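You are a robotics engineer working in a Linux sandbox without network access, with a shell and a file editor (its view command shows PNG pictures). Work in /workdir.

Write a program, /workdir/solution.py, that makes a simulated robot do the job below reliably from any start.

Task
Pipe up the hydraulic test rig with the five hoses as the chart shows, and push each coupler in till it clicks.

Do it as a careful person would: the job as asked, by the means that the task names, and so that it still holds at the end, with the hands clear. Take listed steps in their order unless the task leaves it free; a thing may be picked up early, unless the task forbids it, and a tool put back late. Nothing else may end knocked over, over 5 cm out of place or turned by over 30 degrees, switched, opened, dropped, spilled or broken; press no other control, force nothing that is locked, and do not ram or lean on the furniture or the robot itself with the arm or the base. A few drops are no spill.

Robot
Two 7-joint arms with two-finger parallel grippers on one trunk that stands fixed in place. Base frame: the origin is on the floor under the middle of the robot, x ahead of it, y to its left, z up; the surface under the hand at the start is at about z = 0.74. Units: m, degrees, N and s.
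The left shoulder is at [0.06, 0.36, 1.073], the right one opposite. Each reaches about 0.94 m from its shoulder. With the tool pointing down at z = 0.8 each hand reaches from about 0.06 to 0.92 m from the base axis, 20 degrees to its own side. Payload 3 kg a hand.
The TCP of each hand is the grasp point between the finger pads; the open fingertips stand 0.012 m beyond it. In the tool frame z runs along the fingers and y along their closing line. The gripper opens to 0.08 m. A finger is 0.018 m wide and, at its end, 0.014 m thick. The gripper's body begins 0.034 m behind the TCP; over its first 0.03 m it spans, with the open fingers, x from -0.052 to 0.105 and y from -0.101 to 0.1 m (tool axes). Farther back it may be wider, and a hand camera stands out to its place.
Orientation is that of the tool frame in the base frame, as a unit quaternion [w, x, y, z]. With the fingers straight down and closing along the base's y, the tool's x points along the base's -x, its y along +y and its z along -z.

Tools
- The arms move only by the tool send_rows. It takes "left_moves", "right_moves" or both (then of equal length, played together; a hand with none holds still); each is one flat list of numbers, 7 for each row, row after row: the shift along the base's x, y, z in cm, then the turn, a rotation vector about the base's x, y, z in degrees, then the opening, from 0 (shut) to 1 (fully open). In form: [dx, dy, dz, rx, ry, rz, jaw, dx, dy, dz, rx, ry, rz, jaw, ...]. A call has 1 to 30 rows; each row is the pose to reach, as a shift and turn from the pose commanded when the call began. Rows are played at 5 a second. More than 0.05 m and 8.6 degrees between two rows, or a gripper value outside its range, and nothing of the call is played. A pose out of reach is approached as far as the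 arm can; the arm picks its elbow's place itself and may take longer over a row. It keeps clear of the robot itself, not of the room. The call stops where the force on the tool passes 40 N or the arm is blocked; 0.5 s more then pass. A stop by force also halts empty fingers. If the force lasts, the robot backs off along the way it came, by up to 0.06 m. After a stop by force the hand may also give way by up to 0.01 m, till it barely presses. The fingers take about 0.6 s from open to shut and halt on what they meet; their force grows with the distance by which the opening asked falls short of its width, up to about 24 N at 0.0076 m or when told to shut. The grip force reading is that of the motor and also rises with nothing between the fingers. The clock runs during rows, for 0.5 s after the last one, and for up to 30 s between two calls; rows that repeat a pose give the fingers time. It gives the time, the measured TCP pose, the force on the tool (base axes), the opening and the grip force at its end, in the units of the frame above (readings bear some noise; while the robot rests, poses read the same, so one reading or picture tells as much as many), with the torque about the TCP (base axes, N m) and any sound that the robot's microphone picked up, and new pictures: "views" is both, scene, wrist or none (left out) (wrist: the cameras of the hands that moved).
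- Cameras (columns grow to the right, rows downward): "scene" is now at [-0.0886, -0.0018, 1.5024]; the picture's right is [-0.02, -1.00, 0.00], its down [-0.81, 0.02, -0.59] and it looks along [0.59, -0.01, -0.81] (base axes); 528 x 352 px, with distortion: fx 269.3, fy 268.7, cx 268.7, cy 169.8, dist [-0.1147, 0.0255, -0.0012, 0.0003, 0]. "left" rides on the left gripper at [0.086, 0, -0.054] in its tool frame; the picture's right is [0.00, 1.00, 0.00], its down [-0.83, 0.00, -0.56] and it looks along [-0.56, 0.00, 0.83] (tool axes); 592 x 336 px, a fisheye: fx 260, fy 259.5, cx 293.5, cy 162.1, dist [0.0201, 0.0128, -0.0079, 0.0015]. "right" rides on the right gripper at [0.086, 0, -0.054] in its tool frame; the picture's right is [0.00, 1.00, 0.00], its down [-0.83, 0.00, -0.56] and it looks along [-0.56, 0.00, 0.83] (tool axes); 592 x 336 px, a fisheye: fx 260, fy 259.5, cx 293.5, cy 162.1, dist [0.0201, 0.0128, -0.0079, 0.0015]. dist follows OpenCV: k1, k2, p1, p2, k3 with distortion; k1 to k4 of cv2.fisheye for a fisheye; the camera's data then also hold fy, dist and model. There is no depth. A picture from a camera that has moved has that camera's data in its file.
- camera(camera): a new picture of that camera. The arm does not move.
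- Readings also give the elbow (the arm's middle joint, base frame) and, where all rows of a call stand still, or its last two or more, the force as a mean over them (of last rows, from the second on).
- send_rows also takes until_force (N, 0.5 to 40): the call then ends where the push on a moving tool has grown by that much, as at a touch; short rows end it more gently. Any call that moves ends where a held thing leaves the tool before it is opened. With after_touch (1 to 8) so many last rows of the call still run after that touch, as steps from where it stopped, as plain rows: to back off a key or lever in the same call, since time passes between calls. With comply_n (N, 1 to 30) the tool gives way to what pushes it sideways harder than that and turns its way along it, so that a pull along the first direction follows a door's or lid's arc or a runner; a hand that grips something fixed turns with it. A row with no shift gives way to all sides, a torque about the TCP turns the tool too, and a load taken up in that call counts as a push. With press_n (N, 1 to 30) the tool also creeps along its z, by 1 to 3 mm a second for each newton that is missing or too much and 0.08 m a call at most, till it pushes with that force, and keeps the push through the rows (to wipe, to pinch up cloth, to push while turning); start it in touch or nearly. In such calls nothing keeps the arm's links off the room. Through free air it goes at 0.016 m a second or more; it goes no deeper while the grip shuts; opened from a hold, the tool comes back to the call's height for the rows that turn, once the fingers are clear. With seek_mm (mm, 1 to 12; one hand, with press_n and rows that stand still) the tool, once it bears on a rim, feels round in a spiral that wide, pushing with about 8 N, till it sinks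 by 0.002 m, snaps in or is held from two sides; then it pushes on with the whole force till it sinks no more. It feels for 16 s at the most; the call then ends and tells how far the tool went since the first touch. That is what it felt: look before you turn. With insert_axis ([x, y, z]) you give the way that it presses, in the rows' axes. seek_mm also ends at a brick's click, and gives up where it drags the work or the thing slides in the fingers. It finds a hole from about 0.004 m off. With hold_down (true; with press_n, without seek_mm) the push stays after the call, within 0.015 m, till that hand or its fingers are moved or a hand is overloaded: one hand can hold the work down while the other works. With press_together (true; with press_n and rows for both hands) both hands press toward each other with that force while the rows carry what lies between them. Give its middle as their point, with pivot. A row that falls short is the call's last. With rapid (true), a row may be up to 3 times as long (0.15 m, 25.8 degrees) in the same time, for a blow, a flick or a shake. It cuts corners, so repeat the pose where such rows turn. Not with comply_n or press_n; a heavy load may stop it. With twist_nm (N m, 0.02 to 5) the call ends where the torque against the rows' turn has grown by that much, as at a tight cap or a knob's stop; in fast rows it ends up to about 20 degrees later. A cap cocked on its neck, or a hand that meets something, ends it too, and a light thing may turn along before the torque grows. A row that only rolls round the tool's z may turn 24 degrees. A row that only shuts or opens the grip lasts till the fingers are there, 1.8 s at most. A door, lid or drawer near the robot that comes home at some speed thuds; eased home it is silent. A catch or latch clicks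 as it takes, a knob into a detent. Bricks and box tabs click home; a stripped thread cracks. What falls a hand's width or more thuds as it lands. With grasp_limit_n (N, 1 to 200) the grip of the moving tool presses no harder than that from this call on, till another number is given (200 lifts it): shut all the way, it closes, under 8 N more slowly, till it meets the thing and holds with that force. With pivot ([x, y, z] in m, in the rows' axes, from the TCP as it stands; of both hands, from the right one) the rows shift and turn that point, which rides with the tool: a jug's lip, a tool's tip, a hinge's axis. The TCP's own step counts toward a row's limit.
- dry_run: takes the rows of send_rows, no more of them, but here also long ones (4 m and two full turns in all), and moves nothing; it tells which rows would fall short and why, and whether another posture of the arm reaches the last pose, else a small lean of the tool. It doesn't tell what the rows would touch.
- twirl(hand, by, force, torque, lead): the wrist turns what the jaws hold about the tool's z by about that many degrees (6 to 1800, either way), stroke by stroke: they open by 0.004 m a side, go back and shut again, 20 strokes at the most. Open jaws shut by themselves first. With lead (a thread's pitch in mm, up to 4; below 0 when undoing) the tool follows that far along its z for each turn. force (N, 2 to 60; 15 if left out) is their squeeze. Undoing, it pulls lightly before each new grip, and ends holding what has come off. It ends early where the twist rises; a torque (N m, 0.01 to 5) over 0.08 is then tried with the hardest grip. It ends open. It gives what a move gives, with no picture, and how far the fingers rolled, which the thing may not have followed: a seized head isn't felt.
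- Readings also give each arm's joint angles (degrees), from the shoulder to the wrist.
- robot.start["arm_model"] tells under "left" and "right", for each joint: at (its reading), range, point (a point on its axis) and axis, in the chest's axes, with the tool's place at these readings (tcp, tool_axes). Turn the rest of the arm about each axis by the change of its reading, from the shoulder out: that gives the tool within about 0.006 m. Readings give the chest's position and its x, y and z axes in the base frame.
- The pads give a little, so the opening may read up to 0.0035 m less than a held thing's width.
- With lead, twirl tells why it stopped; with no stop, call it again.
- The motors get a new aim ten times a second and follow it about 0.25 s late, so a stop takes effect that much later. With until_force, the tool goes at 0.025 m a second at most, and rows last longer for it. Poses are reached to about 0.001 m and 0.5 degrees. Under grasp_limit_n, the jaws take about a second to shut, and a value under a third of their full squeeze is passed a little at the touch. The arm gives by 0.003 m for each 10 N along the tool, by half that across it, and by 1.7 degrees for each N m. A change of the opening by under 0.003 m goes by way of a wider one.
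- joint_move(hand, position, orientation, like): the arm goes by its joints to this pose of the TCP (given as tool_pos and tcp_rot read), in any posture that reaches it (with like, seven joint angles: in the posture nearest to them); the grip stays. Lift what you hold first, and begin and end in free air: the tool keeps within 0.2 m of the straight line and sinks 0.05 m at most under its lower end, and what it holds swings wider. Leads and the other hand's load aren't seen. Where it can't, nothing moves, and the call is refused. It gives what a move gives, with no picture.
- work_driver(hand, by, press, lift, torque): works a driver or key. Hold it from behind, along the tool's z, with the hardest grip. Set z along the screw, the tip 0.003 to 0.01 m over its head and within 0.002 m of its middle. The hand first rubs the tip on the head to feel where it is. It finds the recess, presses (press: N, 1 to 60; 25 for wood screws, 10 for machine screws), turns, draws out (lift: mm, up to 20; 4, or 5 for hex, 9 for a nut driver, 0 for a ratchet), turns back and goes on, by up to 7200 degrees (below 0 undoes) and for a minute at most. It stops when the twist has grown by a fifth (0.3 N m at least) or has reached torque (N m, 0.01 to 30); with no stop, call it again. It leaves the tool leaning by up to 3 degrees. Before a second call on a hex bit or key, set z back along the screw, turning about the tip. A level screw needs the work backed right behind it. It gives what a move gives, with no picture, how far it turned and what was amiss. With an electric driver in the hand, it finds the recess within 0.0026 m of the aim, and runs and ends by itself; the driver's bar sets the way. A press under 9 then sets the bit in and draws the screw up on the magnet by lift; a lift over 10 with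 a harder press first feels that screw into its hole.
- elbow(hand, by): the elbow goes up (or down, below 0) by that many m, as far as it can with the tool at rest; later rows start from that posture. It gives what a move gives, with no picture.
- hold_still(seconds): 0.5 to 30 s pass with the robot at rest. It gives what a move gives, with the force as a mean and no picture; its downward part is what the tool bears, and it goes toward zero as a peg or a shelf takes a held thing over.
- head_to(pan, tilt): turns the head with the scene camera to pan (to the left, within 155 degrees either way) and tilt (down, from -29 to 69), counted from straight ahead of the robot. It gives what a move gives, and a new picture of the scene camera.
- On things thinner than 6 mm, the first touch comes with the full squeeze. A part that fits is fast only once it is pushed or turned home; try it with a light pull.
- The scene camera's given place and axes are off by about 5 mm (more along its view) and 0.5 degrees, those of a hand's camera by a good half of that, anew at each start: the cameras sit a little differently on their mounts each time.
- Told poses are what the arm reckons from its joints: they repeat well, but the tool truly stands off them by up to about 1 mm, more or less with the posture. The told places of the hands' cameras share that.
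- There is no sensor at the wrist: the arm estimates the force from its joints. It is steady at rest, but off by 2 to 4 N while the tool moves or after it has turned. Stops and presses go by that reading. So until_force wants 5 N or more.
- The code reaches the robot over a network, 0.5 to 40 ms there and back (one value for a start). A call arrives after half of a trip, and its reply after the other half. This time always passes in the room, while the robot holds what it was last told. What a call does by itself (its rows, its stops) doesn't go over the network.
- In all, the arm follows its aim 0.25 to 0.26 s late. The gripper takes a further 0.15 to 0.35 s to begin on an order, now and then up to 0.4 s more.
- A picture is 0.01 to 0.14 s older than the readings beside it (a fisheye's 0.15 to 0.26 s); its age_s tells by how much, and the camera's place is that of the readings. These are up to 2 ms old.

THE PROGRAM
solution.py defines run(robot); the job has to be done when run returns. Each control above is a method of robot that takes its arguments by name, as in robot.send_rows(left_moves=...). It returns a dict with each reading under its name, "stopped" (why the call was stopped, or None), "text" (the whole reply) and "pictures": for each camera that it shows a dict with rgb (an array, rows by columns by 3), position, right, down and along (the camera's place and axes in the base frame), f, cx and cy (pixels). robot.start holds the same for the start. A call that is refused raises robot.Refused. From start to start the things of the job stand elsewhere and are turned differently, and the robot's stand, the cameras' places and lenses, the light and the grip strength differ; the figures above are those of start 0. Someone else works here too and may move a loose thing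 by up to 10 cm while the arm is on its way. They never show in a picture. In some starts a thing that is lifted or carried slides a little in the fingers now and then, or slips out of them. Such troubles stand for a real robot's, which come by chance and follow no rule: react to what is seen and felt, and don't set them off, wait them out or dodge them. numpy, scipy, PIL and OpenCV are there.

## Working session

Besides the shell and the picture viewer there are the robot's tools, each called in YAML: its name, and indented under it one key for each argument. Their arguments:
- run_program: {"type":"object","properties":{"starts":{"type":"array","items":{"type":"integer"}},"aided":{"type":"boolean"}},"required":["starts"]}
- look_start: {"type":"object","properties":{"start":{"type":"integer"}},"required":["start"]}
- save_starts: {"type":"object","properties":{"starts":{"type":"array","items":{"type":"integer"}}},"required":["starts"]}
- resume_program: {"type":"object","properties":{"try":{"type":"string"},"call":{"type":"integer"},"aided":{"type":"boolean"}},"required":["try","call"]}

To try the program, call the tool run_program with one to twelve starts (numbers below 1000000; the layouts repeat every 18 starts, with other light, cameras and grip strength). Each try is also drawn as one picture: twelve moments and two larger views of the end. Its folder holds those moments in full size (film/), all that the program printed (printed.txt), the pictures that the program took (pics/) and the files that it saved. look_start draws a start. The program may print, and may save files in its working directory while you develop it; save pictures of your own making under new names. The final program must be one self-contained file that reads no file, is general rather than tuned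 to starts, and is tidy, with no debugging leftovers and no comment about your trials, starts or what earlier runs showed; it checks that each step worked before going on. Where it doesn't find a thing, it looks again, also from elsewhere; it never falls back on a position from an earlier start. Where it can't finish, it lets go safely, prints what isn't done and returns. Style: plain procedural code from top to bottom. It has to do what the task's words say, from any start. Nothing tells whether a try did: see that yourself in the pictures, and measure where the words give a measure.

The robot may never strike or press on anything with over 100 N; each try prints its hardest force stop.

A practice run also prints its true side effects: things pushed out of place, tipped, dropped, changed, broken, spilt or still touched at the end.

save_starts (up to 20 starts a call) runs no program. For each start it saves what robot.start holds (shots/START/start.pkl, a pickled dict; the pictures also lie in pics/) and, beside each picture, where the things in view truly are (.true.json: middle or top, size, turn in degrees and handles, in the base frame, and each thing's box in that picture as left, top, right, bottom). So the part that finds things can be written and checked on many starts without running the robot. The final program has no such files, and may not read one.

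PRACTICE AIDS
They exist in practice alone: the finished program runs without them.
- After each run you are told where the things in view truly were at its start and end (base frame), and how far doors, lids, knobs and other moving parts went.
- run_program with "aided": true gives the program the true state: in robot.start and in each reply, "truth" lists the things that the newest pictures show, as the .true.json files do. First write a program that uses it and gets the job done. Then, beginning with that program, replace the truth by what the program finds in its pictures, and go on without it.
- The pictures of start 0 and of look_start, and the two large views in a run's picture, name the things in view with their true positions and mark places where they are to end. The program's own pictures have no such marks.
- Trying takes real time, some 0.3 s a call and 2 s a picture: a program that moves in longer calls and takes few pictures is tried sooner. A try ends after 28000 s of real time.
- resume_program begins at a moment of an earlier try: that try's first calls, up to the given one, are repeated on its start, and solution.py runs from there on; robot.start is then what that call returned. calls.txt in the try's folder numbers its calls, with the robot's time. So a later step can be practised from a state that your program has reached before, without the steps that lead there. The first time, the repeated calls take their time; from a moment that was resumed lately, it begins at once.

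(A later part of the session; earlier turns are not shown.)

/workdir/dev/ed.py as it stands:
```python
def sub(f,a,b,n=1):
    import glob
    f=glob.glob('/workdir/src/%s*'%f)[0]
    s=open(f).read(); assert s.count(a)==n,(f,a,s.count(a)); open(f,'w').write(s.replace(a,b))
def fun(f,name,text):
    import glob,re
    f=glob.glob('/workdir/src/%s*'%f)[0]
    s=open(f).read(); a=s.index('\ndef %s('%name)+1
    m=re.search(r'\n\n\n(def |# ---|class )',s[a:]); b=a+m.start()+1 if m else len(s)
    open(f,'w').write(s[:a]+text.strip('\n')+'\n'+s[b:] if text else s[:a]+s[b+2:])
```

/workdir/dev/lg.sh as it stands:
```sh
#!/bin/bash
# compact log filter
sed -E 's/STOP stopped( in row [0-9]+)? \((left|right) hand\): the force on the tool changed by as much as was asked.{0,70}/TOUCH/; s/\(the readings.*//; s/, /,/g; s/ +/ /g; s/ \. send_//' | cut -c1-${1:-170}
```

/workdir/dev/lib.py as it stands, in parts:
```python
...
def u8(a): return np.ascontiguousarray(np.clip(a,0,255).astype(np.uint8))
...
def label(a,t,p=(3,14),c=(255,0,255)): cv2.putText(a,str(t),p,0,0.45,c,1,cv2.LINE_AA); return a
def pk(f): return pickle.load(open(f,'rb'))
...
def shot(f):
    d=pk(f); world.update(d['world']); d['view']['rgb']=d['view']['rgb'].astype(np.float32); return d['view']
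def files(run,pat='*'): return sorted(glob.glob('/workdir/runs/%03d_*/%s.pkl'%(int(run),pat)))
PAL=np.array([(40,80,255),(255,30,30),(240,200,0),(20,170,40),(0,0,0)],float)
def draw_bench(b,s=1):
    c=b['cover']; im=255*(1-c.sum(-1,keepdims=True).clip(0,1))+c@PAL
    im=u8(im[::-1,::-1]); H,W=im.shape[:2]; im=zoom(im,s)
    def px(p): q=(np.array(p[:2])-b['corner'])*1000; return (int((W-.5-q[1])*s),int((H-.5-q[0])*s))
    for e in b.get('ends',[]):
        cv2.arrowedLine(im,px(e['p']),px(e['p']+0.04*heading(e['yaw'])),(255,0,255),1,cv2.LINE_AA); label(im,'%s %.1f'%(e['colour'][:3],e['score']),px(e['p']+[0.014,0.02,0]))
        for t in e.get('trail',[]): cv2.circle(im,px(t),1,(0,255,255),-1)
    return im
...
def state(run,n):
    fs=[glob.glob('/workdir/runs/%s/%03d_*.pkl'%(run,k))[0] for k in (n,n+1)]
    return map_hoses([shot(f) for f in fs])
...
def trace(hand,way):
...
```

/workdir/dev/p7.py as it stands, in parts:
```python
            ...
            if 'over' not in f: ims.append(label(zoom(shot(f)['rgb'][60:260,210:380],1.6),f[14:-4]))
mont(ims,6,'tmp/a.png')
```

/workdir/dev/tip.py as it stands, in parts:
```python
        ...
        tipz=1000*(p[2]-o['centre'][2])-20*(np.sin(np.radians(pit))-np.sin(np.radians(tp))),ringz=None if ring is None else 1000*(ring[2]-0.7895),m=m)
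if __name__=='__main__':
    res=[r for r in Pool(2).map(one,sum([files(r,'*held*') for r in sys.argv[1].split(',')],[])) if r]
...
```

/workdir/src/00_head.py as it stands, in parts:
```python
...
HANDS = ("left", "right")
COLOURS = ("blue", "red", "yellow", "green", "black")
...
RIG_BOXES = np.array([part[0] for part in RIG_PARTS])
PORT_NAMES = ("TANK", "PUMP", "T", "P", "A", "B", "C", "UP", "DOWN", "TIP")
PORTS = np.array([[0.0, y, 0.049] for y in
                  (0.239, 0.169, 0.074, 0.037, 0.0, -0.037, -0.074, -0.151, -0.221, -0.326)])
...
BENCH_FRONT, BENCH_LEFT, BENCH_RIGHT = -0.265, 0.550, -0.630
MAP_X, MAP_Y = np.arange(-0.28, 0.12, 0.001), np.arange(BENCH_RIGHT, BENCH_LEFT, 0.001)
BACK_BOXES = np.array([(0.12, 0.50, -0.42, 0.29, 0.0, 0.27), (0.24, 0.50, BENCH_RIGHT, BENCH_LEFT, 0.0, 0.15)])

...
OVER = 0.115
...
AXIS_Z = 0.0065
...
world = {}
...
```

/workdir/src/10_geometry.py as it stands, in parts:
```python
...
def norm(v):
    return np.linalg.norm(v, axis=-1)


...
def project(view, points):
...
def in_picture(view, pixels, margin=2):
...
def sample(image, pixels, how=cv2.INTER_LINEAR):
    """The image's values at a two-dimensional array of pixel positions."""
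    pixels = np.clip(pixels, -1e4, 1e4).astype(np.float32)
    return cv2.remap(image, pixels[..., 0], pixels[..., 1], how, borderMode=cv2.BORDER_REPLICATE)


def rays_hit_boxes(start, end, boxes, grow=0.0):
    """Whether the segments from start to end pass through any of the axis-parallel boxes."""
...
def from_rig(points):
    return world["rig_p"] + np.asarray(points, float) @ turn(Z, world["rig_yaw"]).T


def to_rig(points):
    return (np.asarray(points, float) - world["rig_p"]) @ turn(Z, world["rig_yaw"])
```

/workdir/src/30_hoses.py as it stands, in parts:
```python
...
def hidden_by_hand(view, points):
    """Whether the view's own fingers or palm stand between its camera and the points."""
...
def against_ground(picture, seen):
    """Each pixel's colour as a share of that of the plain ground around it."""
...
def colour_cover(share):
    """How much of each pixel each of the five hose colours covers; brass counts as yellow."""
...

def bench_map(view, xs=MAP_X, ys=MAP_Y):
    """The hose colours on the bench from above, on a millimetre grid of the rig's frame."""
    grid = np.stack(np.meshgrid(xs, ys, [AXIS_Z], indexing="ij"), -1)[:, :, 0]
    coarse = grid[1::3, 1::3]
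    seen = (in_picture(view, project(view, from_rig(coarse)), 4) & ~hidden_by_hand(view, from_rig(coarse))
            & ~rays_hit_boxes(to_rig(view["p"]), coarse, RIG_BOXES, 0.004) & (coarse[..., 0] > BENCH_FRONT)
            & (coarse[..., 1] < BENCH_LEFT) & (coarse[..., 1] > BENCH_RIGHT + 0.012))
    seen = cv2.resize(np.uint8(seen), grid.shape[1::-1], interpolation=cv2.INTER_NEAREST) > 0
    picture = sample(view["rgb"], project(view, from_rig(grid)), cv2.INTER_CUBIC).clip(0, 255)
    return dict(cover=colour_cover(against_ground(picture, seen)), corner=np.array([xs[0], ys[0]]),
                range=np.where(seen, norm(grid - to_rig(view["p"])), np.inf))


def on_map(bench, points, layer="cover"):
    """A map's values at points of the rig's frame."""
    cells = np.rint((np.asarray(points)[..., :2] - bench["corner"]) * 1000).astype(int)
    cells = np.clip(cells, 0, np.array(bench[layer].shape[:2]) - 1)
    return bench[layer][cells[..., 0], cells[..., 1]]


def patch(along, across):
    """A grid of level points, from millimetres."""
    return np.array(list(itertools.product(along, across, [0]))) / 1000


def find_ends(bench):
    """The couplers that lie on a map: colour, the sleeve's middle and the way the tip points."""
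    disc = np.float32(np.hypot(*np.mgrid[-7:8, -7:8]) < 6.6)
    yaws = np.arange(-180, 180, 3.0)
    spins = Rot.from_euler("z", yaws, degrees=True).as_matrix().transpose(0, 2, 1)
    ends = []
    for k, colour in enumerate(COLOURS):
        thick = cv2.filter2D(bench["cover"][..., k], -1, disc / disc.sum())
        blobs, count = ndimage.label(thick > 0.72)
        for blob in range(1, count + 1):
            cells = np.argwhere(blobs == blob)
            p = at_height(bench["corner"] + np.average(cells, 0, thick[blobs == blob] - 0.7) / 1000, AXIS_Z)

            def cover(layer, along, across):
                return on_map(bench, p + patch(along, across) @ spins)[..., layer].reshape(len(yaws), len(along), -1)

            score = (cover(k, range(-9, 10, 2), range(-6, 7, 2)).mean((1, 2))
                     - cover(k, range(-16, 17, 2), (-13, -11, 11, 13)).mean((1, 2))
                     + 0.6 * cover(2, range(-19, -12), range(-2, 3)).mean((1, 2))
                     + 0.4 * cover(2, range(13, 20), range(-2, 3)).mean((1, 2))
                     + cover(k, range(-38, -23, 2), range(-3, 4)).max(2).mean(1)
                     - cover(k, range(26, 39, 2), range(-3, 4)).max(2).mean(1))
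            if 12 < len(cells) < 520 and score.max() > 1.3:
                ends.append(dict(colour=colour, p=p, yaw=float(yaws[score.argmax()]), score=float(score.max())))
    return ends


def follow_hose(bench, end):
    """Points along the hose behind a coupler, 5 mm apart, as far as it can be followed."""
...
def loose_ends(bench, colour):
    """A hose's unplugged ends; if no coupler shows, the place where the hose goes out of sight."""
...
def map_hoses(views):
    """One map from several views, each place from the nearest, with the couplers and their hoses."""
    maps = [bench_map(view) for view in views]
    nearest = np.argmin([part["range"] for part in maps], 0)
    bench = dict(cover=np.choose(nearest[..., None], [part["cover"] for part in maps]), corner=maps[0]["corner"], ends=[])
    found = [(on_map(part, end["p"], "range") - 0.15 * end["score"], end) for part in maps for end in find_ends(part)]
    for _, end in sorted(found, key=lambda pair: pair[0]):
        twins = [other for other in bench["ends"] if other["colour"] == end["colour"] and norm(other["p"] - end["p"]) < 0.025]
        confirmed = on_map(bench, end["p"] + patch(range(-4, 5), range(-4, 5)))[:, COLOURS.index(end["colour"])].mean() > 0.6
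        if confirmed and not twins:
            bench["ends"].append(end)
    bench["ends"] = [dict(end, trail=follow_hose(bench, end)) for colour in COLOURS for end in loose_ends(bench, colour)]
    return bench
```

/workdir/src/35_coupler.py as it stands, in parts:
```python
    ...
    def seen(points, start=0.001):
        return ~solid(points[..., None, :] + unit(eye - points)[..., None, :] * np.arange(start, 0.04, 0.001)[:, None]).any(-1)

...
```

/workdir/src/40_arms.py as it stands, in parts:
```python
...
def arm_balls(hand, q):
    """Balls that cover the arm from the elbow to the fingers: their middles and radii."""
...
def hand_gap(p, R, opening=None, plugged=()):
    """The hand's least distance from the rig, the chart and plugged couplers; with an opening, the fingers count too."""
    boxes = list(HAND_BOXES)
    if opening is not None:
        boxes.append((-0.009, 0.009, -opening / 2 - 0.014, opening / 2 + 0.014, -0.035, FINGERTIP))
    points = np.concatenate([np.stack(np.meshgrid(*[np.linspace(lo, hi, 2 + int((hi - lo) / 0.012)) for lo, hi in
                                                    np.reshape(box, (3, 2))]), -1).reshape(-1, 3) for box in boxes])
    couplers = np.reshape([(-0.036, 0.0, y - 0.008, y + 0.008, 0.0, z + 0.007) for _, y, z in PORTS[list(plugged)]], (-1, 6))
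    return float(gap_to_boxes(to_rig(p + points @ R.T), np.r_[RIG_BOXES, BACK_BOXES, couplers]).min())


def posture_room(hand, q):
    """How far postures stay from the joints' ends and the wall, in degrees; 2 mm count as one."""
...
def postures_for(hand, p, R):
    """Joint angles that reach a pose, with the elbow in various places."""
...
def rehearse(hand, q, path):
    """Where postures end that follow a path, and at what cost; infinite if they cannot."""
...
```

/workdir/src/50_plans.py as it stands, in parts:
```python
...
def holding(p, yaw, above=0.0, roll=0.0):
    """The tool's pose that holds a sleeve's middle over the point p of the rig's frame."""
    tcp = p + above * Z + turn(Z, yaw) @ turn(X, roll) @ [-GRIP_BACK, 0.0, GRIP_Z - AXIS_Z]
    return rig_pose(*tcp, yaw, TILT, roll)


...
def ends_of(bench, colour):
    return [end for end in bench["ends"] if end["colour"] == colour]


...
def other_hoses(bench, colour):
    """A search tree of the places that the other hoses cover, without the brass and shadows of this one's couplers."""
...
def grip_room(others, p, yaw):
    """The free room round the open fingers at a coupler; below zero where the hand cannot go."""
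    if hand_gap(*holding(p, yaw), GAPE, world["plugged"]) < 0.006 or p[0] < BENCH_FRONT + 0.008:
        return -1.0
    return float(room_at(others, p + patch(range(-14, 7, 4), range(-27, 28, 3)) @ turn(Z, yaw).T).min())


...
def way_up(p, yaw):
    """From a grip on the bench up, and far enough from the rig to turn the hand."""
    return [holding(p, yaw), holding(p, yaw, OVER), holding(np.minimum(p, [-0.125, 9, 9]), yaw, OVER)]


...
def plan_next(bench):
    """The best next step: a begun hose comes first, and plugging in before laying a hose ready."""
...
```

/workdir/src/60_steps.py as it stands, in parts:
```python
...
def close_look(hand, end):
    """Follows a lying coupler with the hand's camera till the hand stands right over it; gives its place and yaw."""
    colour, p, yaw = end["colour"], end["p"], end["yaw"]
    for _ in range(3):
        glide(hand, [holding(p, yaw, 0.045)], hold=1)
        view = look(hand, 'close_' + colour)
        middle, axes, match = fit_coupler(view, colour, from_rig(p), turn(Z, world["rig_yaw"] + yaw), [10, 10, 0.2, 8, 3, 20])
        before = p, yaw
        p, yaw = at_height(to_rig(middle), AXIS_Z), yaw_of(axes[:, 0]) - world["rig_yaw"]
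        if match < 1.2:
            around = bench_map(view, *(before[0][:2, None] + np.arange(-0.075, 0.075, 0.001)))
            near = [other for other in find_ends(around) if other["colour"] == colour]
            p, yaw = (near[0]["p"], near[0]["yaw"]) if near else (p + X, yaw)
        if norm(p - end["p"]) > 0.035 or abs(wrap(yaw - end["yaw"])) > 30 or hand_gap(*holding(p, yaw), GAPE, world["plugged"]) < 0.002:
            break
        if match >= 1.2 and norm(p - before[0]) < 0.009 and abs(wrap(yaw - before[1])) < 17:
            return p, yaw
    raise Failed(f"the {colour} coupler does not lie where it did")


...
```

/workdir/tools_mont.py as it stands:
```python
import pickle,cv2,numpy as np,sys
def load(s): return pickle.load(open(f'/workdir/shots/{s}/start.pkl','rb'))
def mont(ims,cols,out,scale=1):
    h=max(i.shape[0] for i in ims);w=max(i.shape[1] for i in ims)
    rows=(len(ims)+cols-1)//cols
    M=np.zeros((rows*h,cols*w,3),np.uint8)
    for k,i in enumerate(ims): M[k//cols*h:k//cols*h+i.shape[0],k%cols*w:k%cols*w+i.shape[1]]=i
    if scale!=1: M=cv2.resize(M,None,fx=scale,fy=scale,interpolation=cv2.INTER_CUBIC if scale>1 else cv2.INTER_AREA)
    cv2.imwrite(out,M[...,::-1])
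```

resume_program:
  try: "013_start1"
  call: 20
  aided: true

```text
start 1: the program ran to its end; ended at 127 s after 74 calls; force stops 0; side effects: blue hose b is still touched; picture: runs/018_start1/film.png
truly, at the start (base frame, m): blue hose middle [0.415, 0.152, 0.744]; blue hose coupler middle [0.438, 0.3, 0.746], turned 44.0 degrees; blue hose coupler middle [0.393, 0.004, 0.746], turned 49.0 degrees; red hose middle [0.616, 0.316, 0.747]; red hose coupler middle [0.675, 0.444, 0.746], turned 5.0 degrees; red hose coupler middle [0.577, 0.182, 0.746], turned 119.0 degrees; yellow hose middle [0.509, -0.212, 0.745]; yellow hose coupler middle [0.431, -0.093, 0.746], turned 18.0 degrees; yellow hose coupler middle [0.556, -0.349, 0.746], turned 169.0 degrees; green hose middle [0.538, 0.246, 0.744]; green hose coupler middle [0.53, 0.4, 0.746], turned 51.0 degrees; green hose coupler middle [0.546, 0.091, 0.746], turned 89.0 degrees; black hose middle [0.493, -0.168, 0.744]; black hose coupler middle [0.503, 0.011, 0.746], turned 67.0 degrees; black hose coupler middle [0.48, -0.348, 0.746], turned 82.0 degrees
truly, at the end (base frame, m): blue hose middle [0.434, 0.227, 0.817]; blue hose coupler middle [0.38, 0.109, 0.749], turned 25.0 degrees; blue hose coupler middle [0.53, 0.295, 0.888], turned -105.0 degrees; red hose middle [0.616, 0.316, 0.747]; red hose coupler middle [0.577, 0.182, 0.746], turned 119.0 degrees; yellow hose middle [0.509, -0.212, 0.745]; yellow hose coupler middle [0.431, -0.093, 0.746], turned 18.0 degrees; yellow hose coupler middle [0.556, -0.349, 0.746], turned 169.0 degrees; green hose middle [0.538, 0.246, 0.744]; green hose coupler middle [0.53, 0.4, 0.746], turned 51.0 degrees; green hose coupler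 middle [0.546, 0.091, 0.746], turned 89.0 degrees; black hose middle [0.493, -0.168, 0.744]; black hose coupler middle [0.503, 0.011, 0.746], turned 67.0 degrees; black hose coupler middle [0.48, -0.348, 0.746], turned 82.0 degrees; hose chart middle [0.899, 0.104, 0.873], turned -90.0 degrees
```

```bash
cd /workdir && for d in $(ls -d runs/* | tail -2); do grep -E "TRUE|CRASH|Error|Failed" $d/log.txt | dev/lg.sh; done
```

```text
[195 c127] TRUE 0.16 (-0.06,-0.15) [-149 -254 9] t70 | [-144 125 9] t70 | [-159 -34 6] t90 y plan -0.050 top 0.050
[208 c135] TRUE 0.16 (-0.15,-0.15) [-209 -278 6] t90 | [-166 -50 10] t65 | [-168 -53 6] t90 y plan -0.050 top 0.050
[220 c143] TRUE 0.16 (-0.06,0.0) [-168 -104 8] t78 | [-165 2 9] t70 | [-167 -52 6] t90 y plan -0.050 top 0.050
[232 c150] CRASH Traceback (most recent call last):
 raise Failed(f"the {hand} hand was stopped: {reply['stopped']}")
<run_path>.Failed: the right hand was stopped: stopped in row 11 (right hand): the arm was blocked (forearm on something outside); the commanded pose is now the measured 
[48 c37] TRUE 0.16 (-0.06,-0.15) [-261 403 12] t51 | [-136 -73 9] t70 | [-147 13 7] t90 y plan 0.027 top -0.073
[60 c45] TRUE 0.16 (-0.15,-0.15) [-221 259 11] t65 | [-174 -9 9] t70 | [-172 13 7] t90 y plan 0.027 top -0.073
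[71 c53] TRUE 0.16 (-0.06,0.0) [-176 131 10] t67 | [-170 7 9] t70 | [-173 27 6] t90 y plan 0.027 top -0.073
[81 c61] TRUE 0.16 (-0.06,0.1) [-178 40 9] t69 | [-185 0 9] t70 | [-193 17 6] t90 y plan 0.027 top -0.073
[93 c69] TRUE 0.2 (-0.06,-0.15) [-183 261 10] t67 | [-183 29 9] t70 | [-185 43 6] t90 y plan 0.049 top -0.051
[106 c77] TRUE 0.2 (-0.15,-0.15) [-223 259 10] t66 | [-190 27 9] t70 | [-192 43 6] t90 y plan 0.049 top -0.051
[116 c85] TRUE 0.2 (-0.06,0.0) [-187 115 10] t67 | [-210 36 9] t70 | [-212 58 6] t90 y plan 0.049 top -0.051
[126 c93] TRUE 0.2 (-0.06,0.1) [-215 55 10] t66 | [-225 17 9] t70 | [-234 34 6] t90 y plan 0.049 top -0.051
```

```bash
cd /workdir && grep "forearm on" runs/017_start1/log.txt | head -1 | cut -c1-140; cat > tmp/t.py <<'E'
import sys; sys.path.insert(0,'/workdir'); exec(open('/workdir/dev/lib.py').read())
import re
b=state('013_start1',23)
l=[l for l in open('runs/017_start1/log.txt') if 'forearm on' in l][0]
q=np.array(re.search(r' q ((-?\d+ ){7})',l).group(1).split(),float)
m,r=arm_balls('right',q[None]); print('wall room',posture_room('right',q[None]),(to_rig(m)[0,:,1]-r).round(3),m[0].round(2)[:4])
print(np.array(world['arm_model']['right']['range']).round().tolist())
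for run,n in (('013_start5',67),('013_start0',41),('013_start0',15)):
    b=state(run,n); plan=plan_next(b); h=plan['hand']; p,yaw=plan['grip']
    q=rehearse(h,plan['q'][None],way_up(p,yaw)[:2])[0][0]
    print(run,h,from_rig(p).round(3),yaw,plan['q'].round(),q.round(),world[h]['q'].round())
    print(postures_for(h,*holding(p,yaw,OVER)).round()[::3])
b=state('013_start0',56); o=other_hoses(b,'black')
for e in ends_of(b,'black'):
    print(e['p'],e['yaw'],grip_room(o,e['p'],e['yaw'])); 
    for h in HANDS: print(h); trace(h,way_up(e['p'],e['yaw']))
E
python3 tmp/t.py; grep -B4 "c73\] FAILED" runs/013_start0/log.txt | dev/lg.sh 400
```

```text
[232 c150]    . send_ r [-100.0, -164.6, 144.1] F [-0.2, 0.1, -0.9] w 0.0118 32.8 q -50 38 65 146 -33 1 38 STOP stopped in row 11 (right han
wall room [-7.93266284] [-0.556 -0.654 -0.542 -0.449 -0.378 -0.319 -0.354 -0.313 -0.186 -0.301 -0.212 -0.249 -0.194] [[ 0.25 -0.43  1.33]
 [ 0.27 -0.53  1.27]
 [ 0.36 -0.42  1.24]
 [ 0.36 -0.31  1.14]]
[[-164.0, 164.0], [-99.0, 99.0], [-164.0, 164.0], [6.0, 174.0], [-164.0, 164.0], [-33.0, 179.0], [-209.0, 119.0]]
013_start5 right [ 0.383 -0.293  0.748] -16.36823398886554 [ 51.  28. -43. 165. -42. -20.  70.] [ 65. -24. -66. 169. -68.  26.  78.] [ 12.   6.  -1. 120.   4.  76.   9.]
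[[ 59. -21. -60. 170. -63.  23.  75.]]
013_start0 right [0.271 0.2   0.747] -9.0 [112.  50. -39. 113.  38.  31.  59.] [121.  37. -51. 117.  29.  40.  63.] [ 19.  -8.   1. 136.   8.  72.  16.]
[[ 35.  31.  39. 116. -42.  45. 109.]
 [ 82.  25. -11. 118.  -9.  36.  88.]
 [ 76.  24.  -5. 118. -13.  37.  91.]
 [ 76.  24.  -4. 118. -13.  37.  91.]
 [ 80.  24.  -8. 118. -11.  36.  89.]
 [113.  32. -42. 118.  19.  38.  70.]
 [116.  34. -46. 118.  22.  38.  67.]
 [114.  33. -43. 118.  19.  38.  69.]]
013_start0 left [0.262 0.285 0.747] -18.21202746154728 [  63.   18.  -26.  164.  156.   11. -136.] [  49.  -12.  -18.  167.  158.  -16. -146.] [  4. -12.   1. 141.   3.  73.   4.]
[]
[-0.23855402 -0.4531348   0.0065    ] -90.0 0.3198618362325126
left
      [ 71.  64.   4.  68.  -1.  38. -17.] 33.0
      [ 71.  51.   4.  74.  -1.  46. -16.] 36.0
      [ 71.  51.   4.  74.  -1.  46. -16.] 39.0
right
      [  15.   19.  -29.  162. -130.    1. -153.] 12.0
      [  91.   36. -105.  165. -129.  -33. -152.] -1.0
      [  91.   36. -105.  165. -129.  -33. -152.] -0.0
[147 c70] PLAN 15 relay left blue [-0.28 0.219] (None,(array([-0.24667061, 0.22882726, 0.0065 ]),-18.21202746154728)) far [-0.014 0.236] cost 1.4
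[150 c71] . joint r [-100.9,-450.2,280.1] F [1.3,0.6,0.6] w 0.0 19.2 q -4 -25 -1 150 -1 65 -5 
[154 c72] . joint l [-251.2,230.4,128.9] F [1.3,1.6,1.1] w 0.0 18.7 q 49 -12 -17 167 157 -16 -145 
[156 c73] l [-251.0,230.5,68.6] F [1.2,1.7,0.1] w 0.033 0.0 q 56 3 -26 166 162 -2 -150 left hand out of reach,approached as far as the arm can: row 4 (row 4: the arm would meet the robot's body; short by 0.009 m and 0.0 degrees)
[156 c73] FAILED the left hand was stopped: it fell short
```

View /workdir/runs/013_start0/film.png

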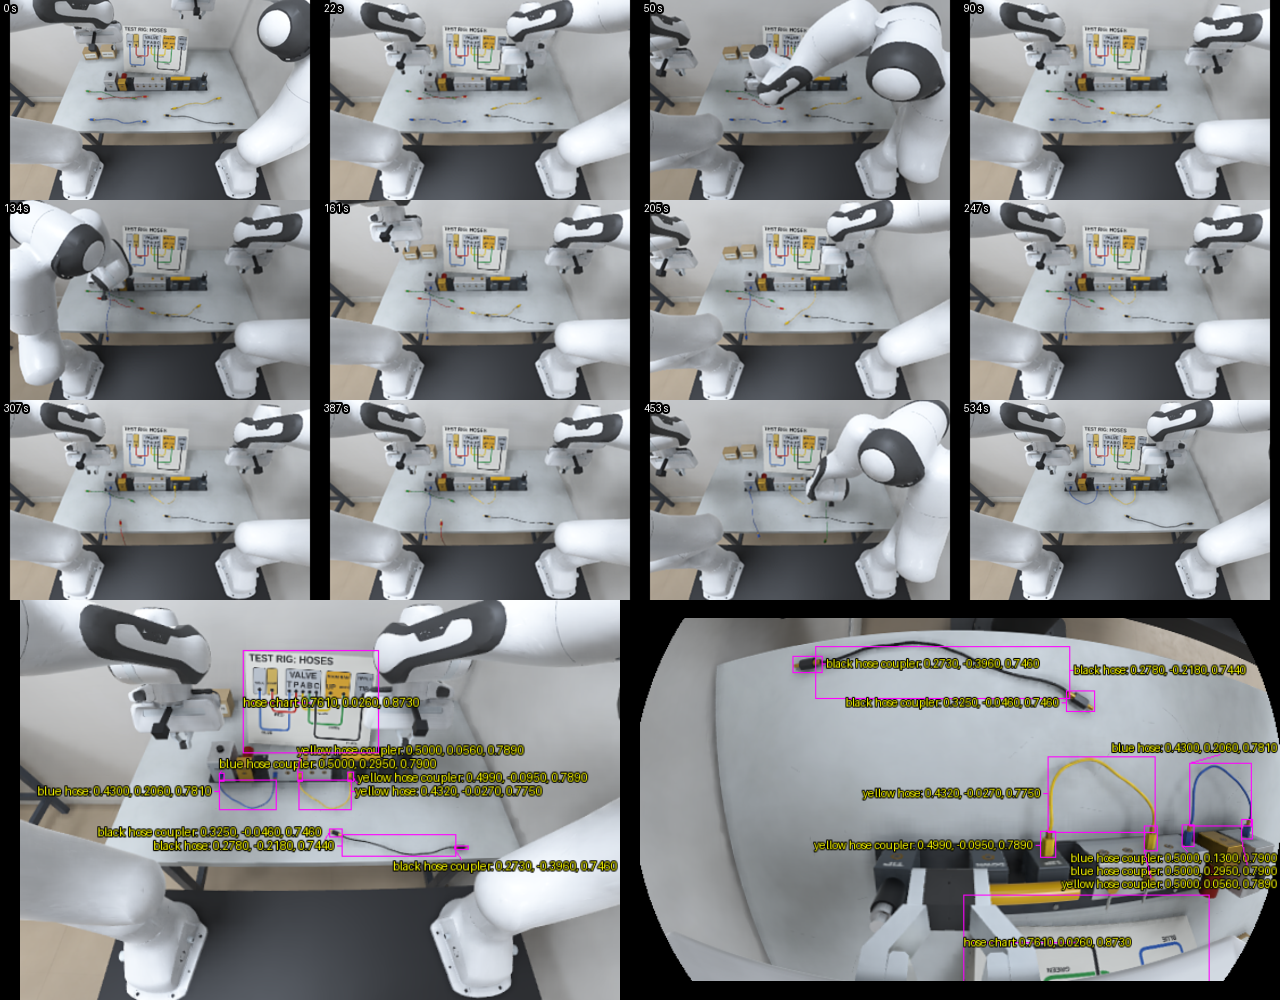

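```bash
cd /workdir && cat > dev/eve.py <<'E'
import sys; sys.path.insert(0,'/workdir'); exec(open('/workdir/dev/lib.py').read())
from multiprocessing import Pool
cv2.setNumThreads(1)
def one(pr):
    vs=[];T=[]
    for f in pr: vs.append(shot(f)); T+=[(o['name'].split()[0],to_rig(o['centre'])) for o in world['_truth'] if 'coupler' in o['name']]
    b=map_hoses(vs); out=[]; seen=[]
    for c,p in T:
        if abs(p[2]-.008)>.012 or p[0]<-.27 or any(c==c2 and norm(p-p2)<.005 for c2,p2 in seen): continue
        seen.append((c,p))
        if not any(e['colour']==c and e['score']>0 and norm((e['p']-p)[:2])<.015 for e in b['ends']): out.append(('miss',c,p))
    for e in b['ends']:
        if e['score']>0 and not any(e['colour']==c and norm((e['p']-p)[:2])<.015 for c,p in T): out.append(('false',e['colour'],e['p']))
    res=[]
    for k,c,p in out:
        g=np.stack(np.meshgrid(p[0]+np.arange(.04,-.04,-.0005),p[1]+np.arange(.04,-.04,-.0005),[AXIS_Z],indexing='ij'),-1)[:,:,0]
        v=vs[int(p[1]<0)]; im=u8(sample(v['rgb'],project(v,from_rig(g)),cv2.INTER_CUBIC)); cv=on_map(b,g)
        res.append((pr[0][14:-9],k,c,p,label(u8(np.r_[im,255*(1-cv.sum(-1,keepdims=True).clip(0,1))+cv@PAL]),pr[0][15:-9].replace('_start','/')+k[0]+c[:3])))
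    return len(seen),res
if __name__=='__main__':
    fs=sum([files(r,'*over') for r in sys.argv[1].split(',')],[])
    R=Pool(2).map(one,list(zip(fs[::2],fs[1::2]))); res=[]
    for r in sum([r[1] for r in R],[]):
        if not any(r[0][:10]==s[0][:10] and r[1:3]==s[1:3] and norm(r[3]-s[3])<.004 for s in res): res.append(r)
    print(sum(r[0] for r in R),'couplers;',sum(len(r[1]) for r in R),'errors;',len(res),'distinct')
    mont([r[4] for r in res[:30]],10,'tmp/a.png')
E
python3 dev/eve.py 11,12,13
```

```text
multiprocessing.pool.RemoteTraceback: 
"""
Traceback (most recent call last):
  File "/workdir/dev/eve.py", line 6, in one
    for f in pr: vs.append(shot(f)); T+=[(o['name'].split()[0],to_rig(o['centre'])) for o in world['_truth'] if 'coupler' in o['name']]
                           ~~~~^^^
  File "<string>", line 13, in shot
  File "<string>", line 7, in pk
EOFError: Ran out of input
"""

The above exception was the direct cause of the following exception:

Traceback (most recent call last):
  File "/workdir/dev/eve.py", line 22, in <module>
    R=Pool(2).map(one,list(zip(fs[::2],fs[1::2]))); res=[]
EOFError: Ran out of input
```

View /workdir/tmp/a.png

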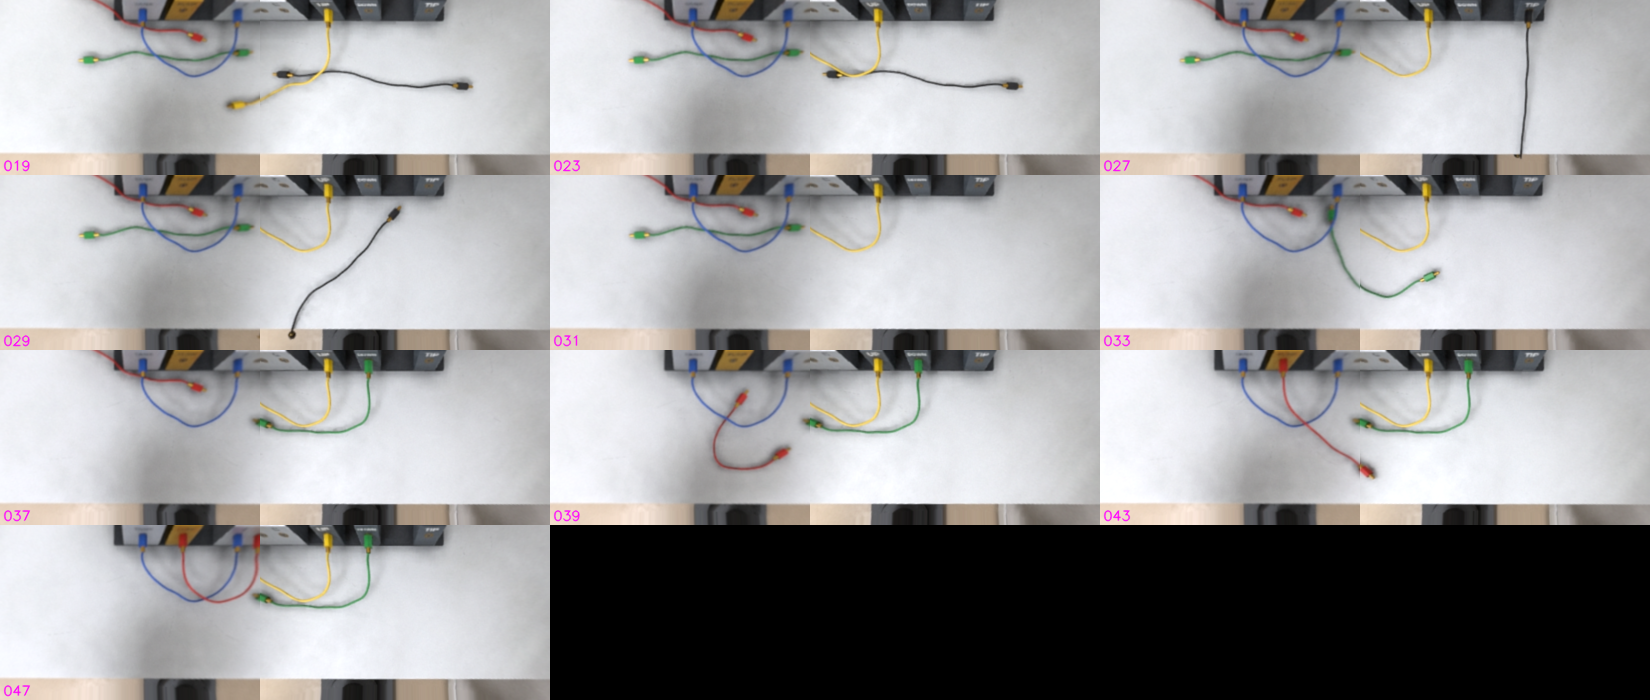

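```bash
cd /workdir && df -h . | tail -1; find runs -name '*.pkl' -size -100k | sed 's/\/[^/]*$//' | uniq -c; du -sh runs/013_start5 runs/013_start5/pics; sed -i "s|^def files(run,pat='\*'): .*|def files(run,pat='*'): return [f for f in sorted(glob.glob('/workdir/runs/%03d_*/%s.pkl'%(int(run),pat))) if os.path.getsize(f)>5e5]|" dev/lib.py; sed -i "s|list(zip(fs\[::2\],fs\[1::2\]))|[(a,b) for a,b in zip(fs,fs[1:]) if a[:-12]==b[:-12] and pk(a)['hand']=='left']|" dev/eve.py; python3 dev/eve.py 11,12,13
```

```text
/dev/vda        252G  2.5G   79G   4% /
107M	runs/013_start5
1021 couplers; 73 errors; 20 distinct
```

View /workdir/tmp/a.png

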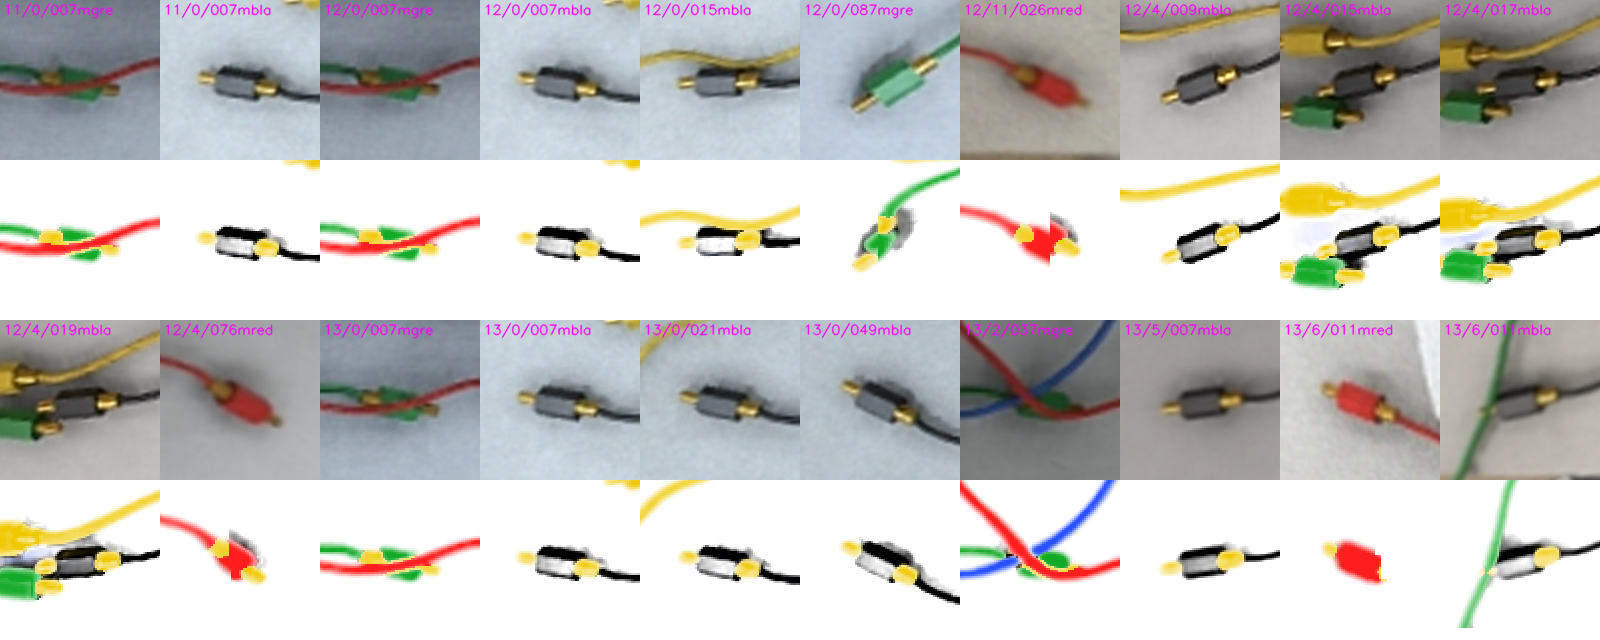

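```bash
cd /workdir && cat > tmp/e.py <<'E'
exec(open('/workdir/dev/ed.py').read())
fun('30','bench_map','''
def bench_map(view, xs=MAP_X, ys=MAP_Y, z=AXIS_Z):
    """The hose colours at one height over the bench, on a millimetre grid of the rig's frame."""
    grid = np.stack(np.meshgrid(xs, ys, [z], indexing="ij"), -1)[:, :, 0]
    coarse = grid[1::3, 1::3]
    seen = (in_picture(view, project(view, from_rig(coarse)), 4) & ~hidden_by_hand(view, from_rig(coarse))
            & ~rays_hit_boxes(to_rig(view["p"]), coarse, RIG_BOXES, 0.004) & (coarse[..., 0] > BENCH_FRONT)
            & (coarse[..., 1] < BENCH_LEFT) & (coarse[..., 1] > BENCH_RIGHT + 0.012))
    seen = cv2.resize(np.uint8(seen), grid.shape[1::-1], interpolation=cv2.INTER_NEAREST) > 0
    picture = sample(view["rgb"], project(view, from_rig(grid)), cv2.INTER_CUBIC).clip(0, 255)
    share = against_ground(picture, seen)
    cover = colour_cover(share)
    # A black sleeve's top may glare grey: that counts as black where black or brass encloses it.
    enclosed = cv2.morphologyEx(cover[..., 4] + cover[..., 2], cv2.MORPH_CLOSE, np.uint8(disc(8.5)))
    grey = np.clip((0.85 - share.max(-1)) / 0.15, 0, 1) * np.clip(1.3 - 3 * cover[..., :4].max(-1), 0, 1)
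    cover[..., 4] = np.maximum(cover[..., 4], np.minimum(grey, 2 * enclosed - 0.5))
    return dict(cover=cover, corner=np.array([xs[0], ys[0]]), range=np.where(seen, norm(grid - to_rig(view["p"])), np.inf))
''')
sub('30','''    disc = np.float32(np.hypot(*np.mgrid[-7:8, -7:8]) < 6.6)
''','')
sub('30','disc / disc.sum()','disc(6.6) / disc(6.6).sum()')
sub('30','''def bench_map(''','''def disc(radius):
    return np.float32(np.hypot(*np.mgrid[-9:10, -9:10]) < radius)


def bench_map(''')
sub('30','patch(range(-4, 5), range(-4, 5)))[:, COLOURS.index(end["colour"])].mean() > 0.6','patch(range(-8, 9), range(-8, 9)))[:, COLOURS.index(end["colour"])].mean() > 0.35')
E
python3 tmp/e.py;  python3 dev/eve.py 11,12,13
```

```text
1021 couplers; 12 errors; 6 distinct
```

View /workdir/tmp/a.png

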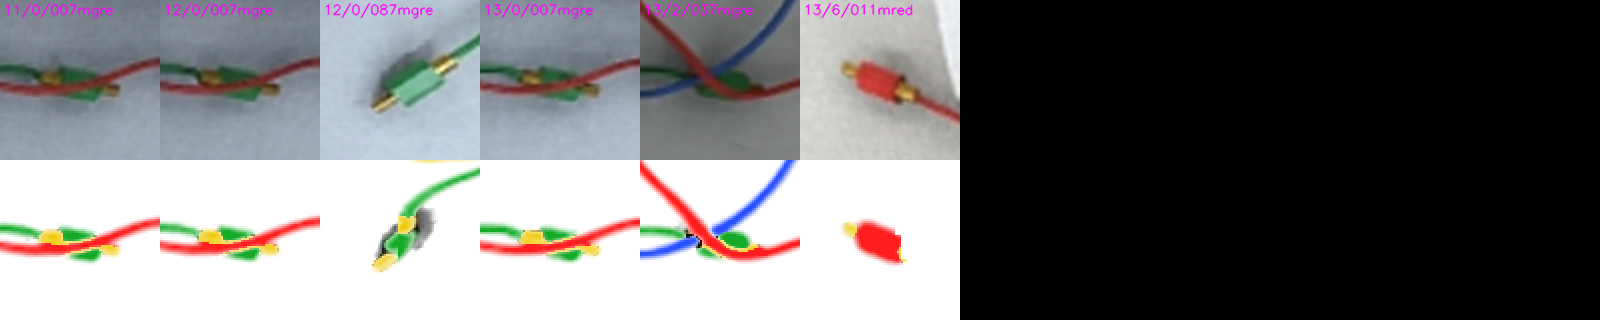

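```bash
cd /workdir && cat > tmp/e.py <<'E'
exec(open('/workdir/dev/ed.py').read())
fun('30','map_hoses','''
def joined(maps):
    """One map from those of several views, each place from the nearest."""
    nearest = np.argmin([part["range"] for part in maps], 0)
    return dict(cover=np.choose(nearest[..., None], [part["cover"] for part in maps]), corner=maps[0]["corner"])


def map_hoses(views):
    """The bench's map with the lying couplers and their hoses, and a second one at the height of the plugged loops."""
    maps = [bench_map(view) for view in views]
    bench = dict(joined(maps), ends=[], loops=joined([bench_map(view, LOOPS_X, LOOPS_Y, LOOPS_Z) for view in views]))
    found = [(on_map(part, end["p"], "range") - 0.15 * end["score"], end) for part in maps for end in find_ends(part)]
    for _, end in sorted(found, key=lambda pair: pair[0]):
        twins = [other for other in bench["ends"] if other["colour"] == end["colour"] and norm(other["p"] - end["p"]) < 0.025]
        around = on_map(bench, end["p"] + patch(range(-8, 9), range(-8, 9)))[:, COLOURS.index(end["colour"])]
        if around.mean() > 0.35 and not twins:
            bench["ends"].append(end)
    bench["ends"] = [dict(end, trail=follow_hose(bench, end)) for colour in COLOURS for end in loose_ends(bench, colour)]
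    return bench


def hose_at_port(bench, colour, port):
    """How clearly a hose of this colour leaves a port, from 0 to 1."""
    cover = on_map(bench["loops"], PORTS[port] + patch(range(-52, -32), range(-7, 8)))[:, COLOURS.index(colour)]
    return float(cover.reshape(20, -1).max(1).mean())
''')
sub('00','''BACK_BOXES =''','''LOOPS_X, LOOPS_Y, LOOPS_Z = np.arange(-0.16, -0.01, 0.001), np.arange(-0.39, 0.30, 0.001), 0.044
BACK_BOXES =''')
E
python3 tmp/e.py; cat > tmp/t.py <<'E'
import sys; sys.path.insert(0,'/workdir'); exec(open('/workdir/dev/lib.py').read())
fs=sum([files(r,'*over') for r in (12,13)],[]); A=[];B=[]; ims=[]
for a,b in zip(fs,fs[1:]):
    if a[:-12]!=b[:-12] or pk(a)['hand']!='left' or ('3_start5' in a and int(a[-12:-9])>70): continue
    vs=[shot(a),shot(b)]; bench=dict(loops=joined([bench_map(v,LOOPS_X,LOOPS_Y,LOOPS_Z) for v in vs]))
    for c in COLOURS:
        for p in world['chart'][c]: (A if p in world['plugged'] else B).append((round(hose_at_port(bench,c,p),2),a[15:-9],PORT_NAMES[p]))
    if len(world['plugged'])>=9: ims.append(draw_bench(bench['loops']))
print(len(A),sorted(A)[:10]); print(len(B),sorted(B)[-10:],np.mean([b[0]>.4 for b in B]))
mont(ims[:8],2,'tmp/a.png')
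E
python3 tmp/t.py
```

```text
666 [(0.0, '13_start1/029', 'TIP'), (0.0, '13_start1/031', 'TIP'), (0.0, '13_start1/033', 'TIP'), (0.0, '13_start1/037', 'TIP'), (0.0, '13_start1/039', 'TIP'), (0.0, '13_start1/043', 'TIP'), (0.0, '13_start1/047', 'TIP'), (0.14, '12_start0/060', 'A'), (0.2, '12_start0/051', 'A'), (0.23, '12_start1/035', 'A')]
1044 [(0.3, '13_start2/019', 'PUMP'), (0.31, '13_start2/023', 'PUMP'), (0.32, '13_start2/011', 'PUMP'), (0.33, '13_start2/007', 'PUMP'), (0.4, '12_start4/009', 'P'), (0.41, '12_start4/007', 'P'), (0.43, '13_start4/007', 'P'), (0.43, '13_start4/011', 'P'), (0.43, '13_start4/013', 'P'), (0.43, '13_start4/017', 'P')] 0.004789272030651341
```

View /workdir/tmp/a.png

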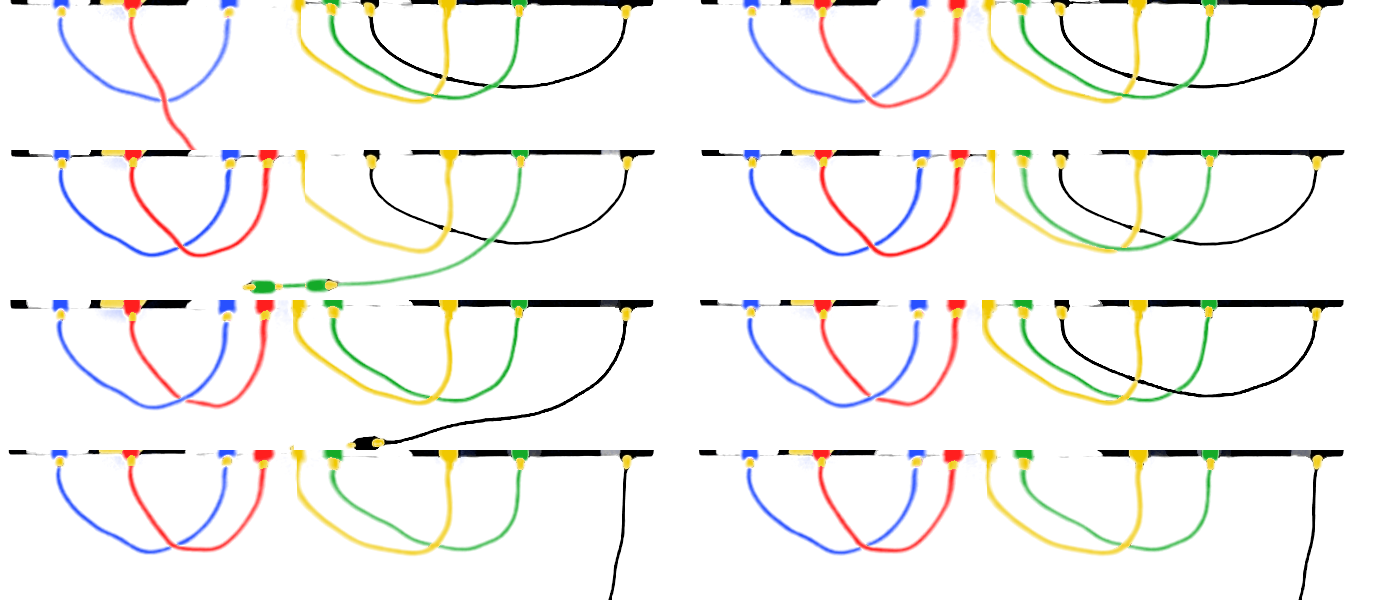

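```bash
cd /workdir && cat > tmp/e.py <<'E'
exec(open('/workdir/dev/ed.py').read())
fun('30','joined','''
def joined(maps):
    """One map from those of several views, each place from the nearest ones."""
    nearest = np.min([part["range"] for part in maps], 0)
    return dict(cover=np.max([part["cover"] * (part["range"] < nearest + 0.015)[..., None] for part in maps], 0),
                corner=maps[0]["corner"])
''')
sub('00','np.arange(-0.16, -0.01, 0.001)','np.arange(-0.16, -0.025, 0.001)')
E
python3 tmp/e.py; python3 tmp/t.py; python3 dev/eve.py 12,13
cat > tmp/t.py <<'E'
import sys; sys.path.insert(0,'/workdir'); exec(open('/workdir/dev/lib.py').read())
import re
b=state('013_start0',15)
def col(hand,q):
    m,r=arm_balls(hand,q); sh=world['chest']+world['arm_model'][hand]['point'][0]
    d=m-sh; d[...,2]=np.maximum(d[...,2],0); return (norm(d)-r)[:,4:]
print(world['chest']+world['arm_model']['left']['point'][0],world['chest']+world['arm_model']['left']['point'][1])
print('stop',col('left',np.array([[56,3,-26,166,162,-2,-150.]])).round(3))
print('refused',col('right',np.array([[65,-24,-66,169,-68,26,78.],[121.,37,-51,117,29,40,63]])).round(3))
for h in HANDS:
    Q=np.array([re.search(r' q ((-?\d+ ){7})',l).group(1).split() for f in glob.glob('runs/01[0-3]*/log.txt') for l in open(f) if re.search(r'\. \S+ %s .* q '%h[0],l)],float)
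    c=col(h,Q); print(h,len(Q),c.min(0).round(3),Q.min(0),Q.max(0)); print(Q[np.argsort(-Q[:,3])[:4]])
E
python3 tmp/t.py; grep -h "out of reach" runs/01[0-3]*/log.txt | sed -E 's/F .* q / q /; s/hand out of reach, approached as far as the arm can//' | cut -c1-230 | head -20
```

```text
666 [(0.0, '13_start1/029', 'TIP'), (0.0, '13_start1/031', 'TIP'), (0.0, '13_start1/033', 'TIP'), (0.0, '13_start1/037', 'TIP'), (0.0, '13_start1/039', 'TIP'), (0.0, '13_start1/043', 'TIP'), (0.0, '13_start1/047', 'TIP'), (0.56, '13_start6/057', 'B'), (0.57, '13_start1/015', 'T'), (0.57, '13_start1/039', 'T')]
1044 [(0.3, '13_start2/019', 'PUMP'), (0.31, '13_start2/023', 'PUMP'), (0.32, '13_start2/011', 'PUMP'), (0.33, '13_start2/007', 'PUMP'), (0.4, '12_start4/009', 'P'), (0.41, '12_start4/007', 'P'), (0.43, '13_start4/007', 'P'), (0.43, '13_start4/011', 'P'), (0.43, '13_start4/013', 'P'), (0.43, '13_start4/017', 'P')] 0.004789272030651341
981 couplers; 10 errors; 4 distinct
[0.06   0.3599 1.0729] [0.06   0.3599 1.0729]
stop [[0.191 0.23  0.108 0.109 0.161 0.166 0.084 0.142 0.176]]
refused [[0.179 0.118 0.23  0.229 0.31  0.241 0.218 0.26  0.294]
 [0.448 0.487 0.532 0.519 0.621 0.483 0.563 0.541 0.569]]
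left 1574 [0.173 0.143 0.106 0.103 0.155 0.161 0.079 0.136 0.171] [-139.  -54. -128.  104.  -61.  -27. -202.] [142.  52. 163. 170. 164.  95. 109.]
[[  12.  -28.   41.  170.   49.   34.  -84.]
 [  12.  -28.   40.  170.   48.   34.  -84.]
 [  67.  -26.  -30.  170.  144.  -27. -128.]
 [  12.  -28.   41.  170.   49.   33.  -84.]]
right 2193 [0.173 0.122 0.233 0.233 0.302 0.196 0.218 0.255 0.28 ] [ -12.  -36. -140.   57.  -78.  -25. -170.] [151.  66.  41. 170. 104.  92. 116.]
[[  56.  -16.  -52.  170.  -56.   17.   65.]
 [ 151.   38. -109.  168.   45.   38.   67.]
 [  44.  -12.  -47.  167.  -48.   17.   68.]
 [  40.   11.  -38.  166.  -32.   -5.   60.]]
[156 c73]    . send_ l [-251.0, 230.5, 68.6]  q 56 3 -26 166 162 -2 -150  left : row 4 (row 4: the arm would meet the robot's body; short by 0.009 m and 0.0 degrees)
[157 c74]    . send_ l [-251.1, 230.7, 73.9]  q 57 1 -28 166 164 -3 -154  left : row 1 (row 1: joint 5 at its end (1 is at the shoulder); short by 0.014 m and 0.0 degrees)
[252 c135]    . send_ l [-251.1, 236.1, 82.5]  q 28 -2 5 168 153 -5 -138  left : row 3 (row 3: the arm can't take that pose from this posture; short by 0.006 m and 0.0 degrees)
[254 c136]    . send_ l [-260.3, 236.2, 161.4]  q 67 -26 -30 170 144 -27 -128  left : row 4 (row 4: the arm would meet the robot's body; short by 0.008 m and 0.0 degrees)
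```

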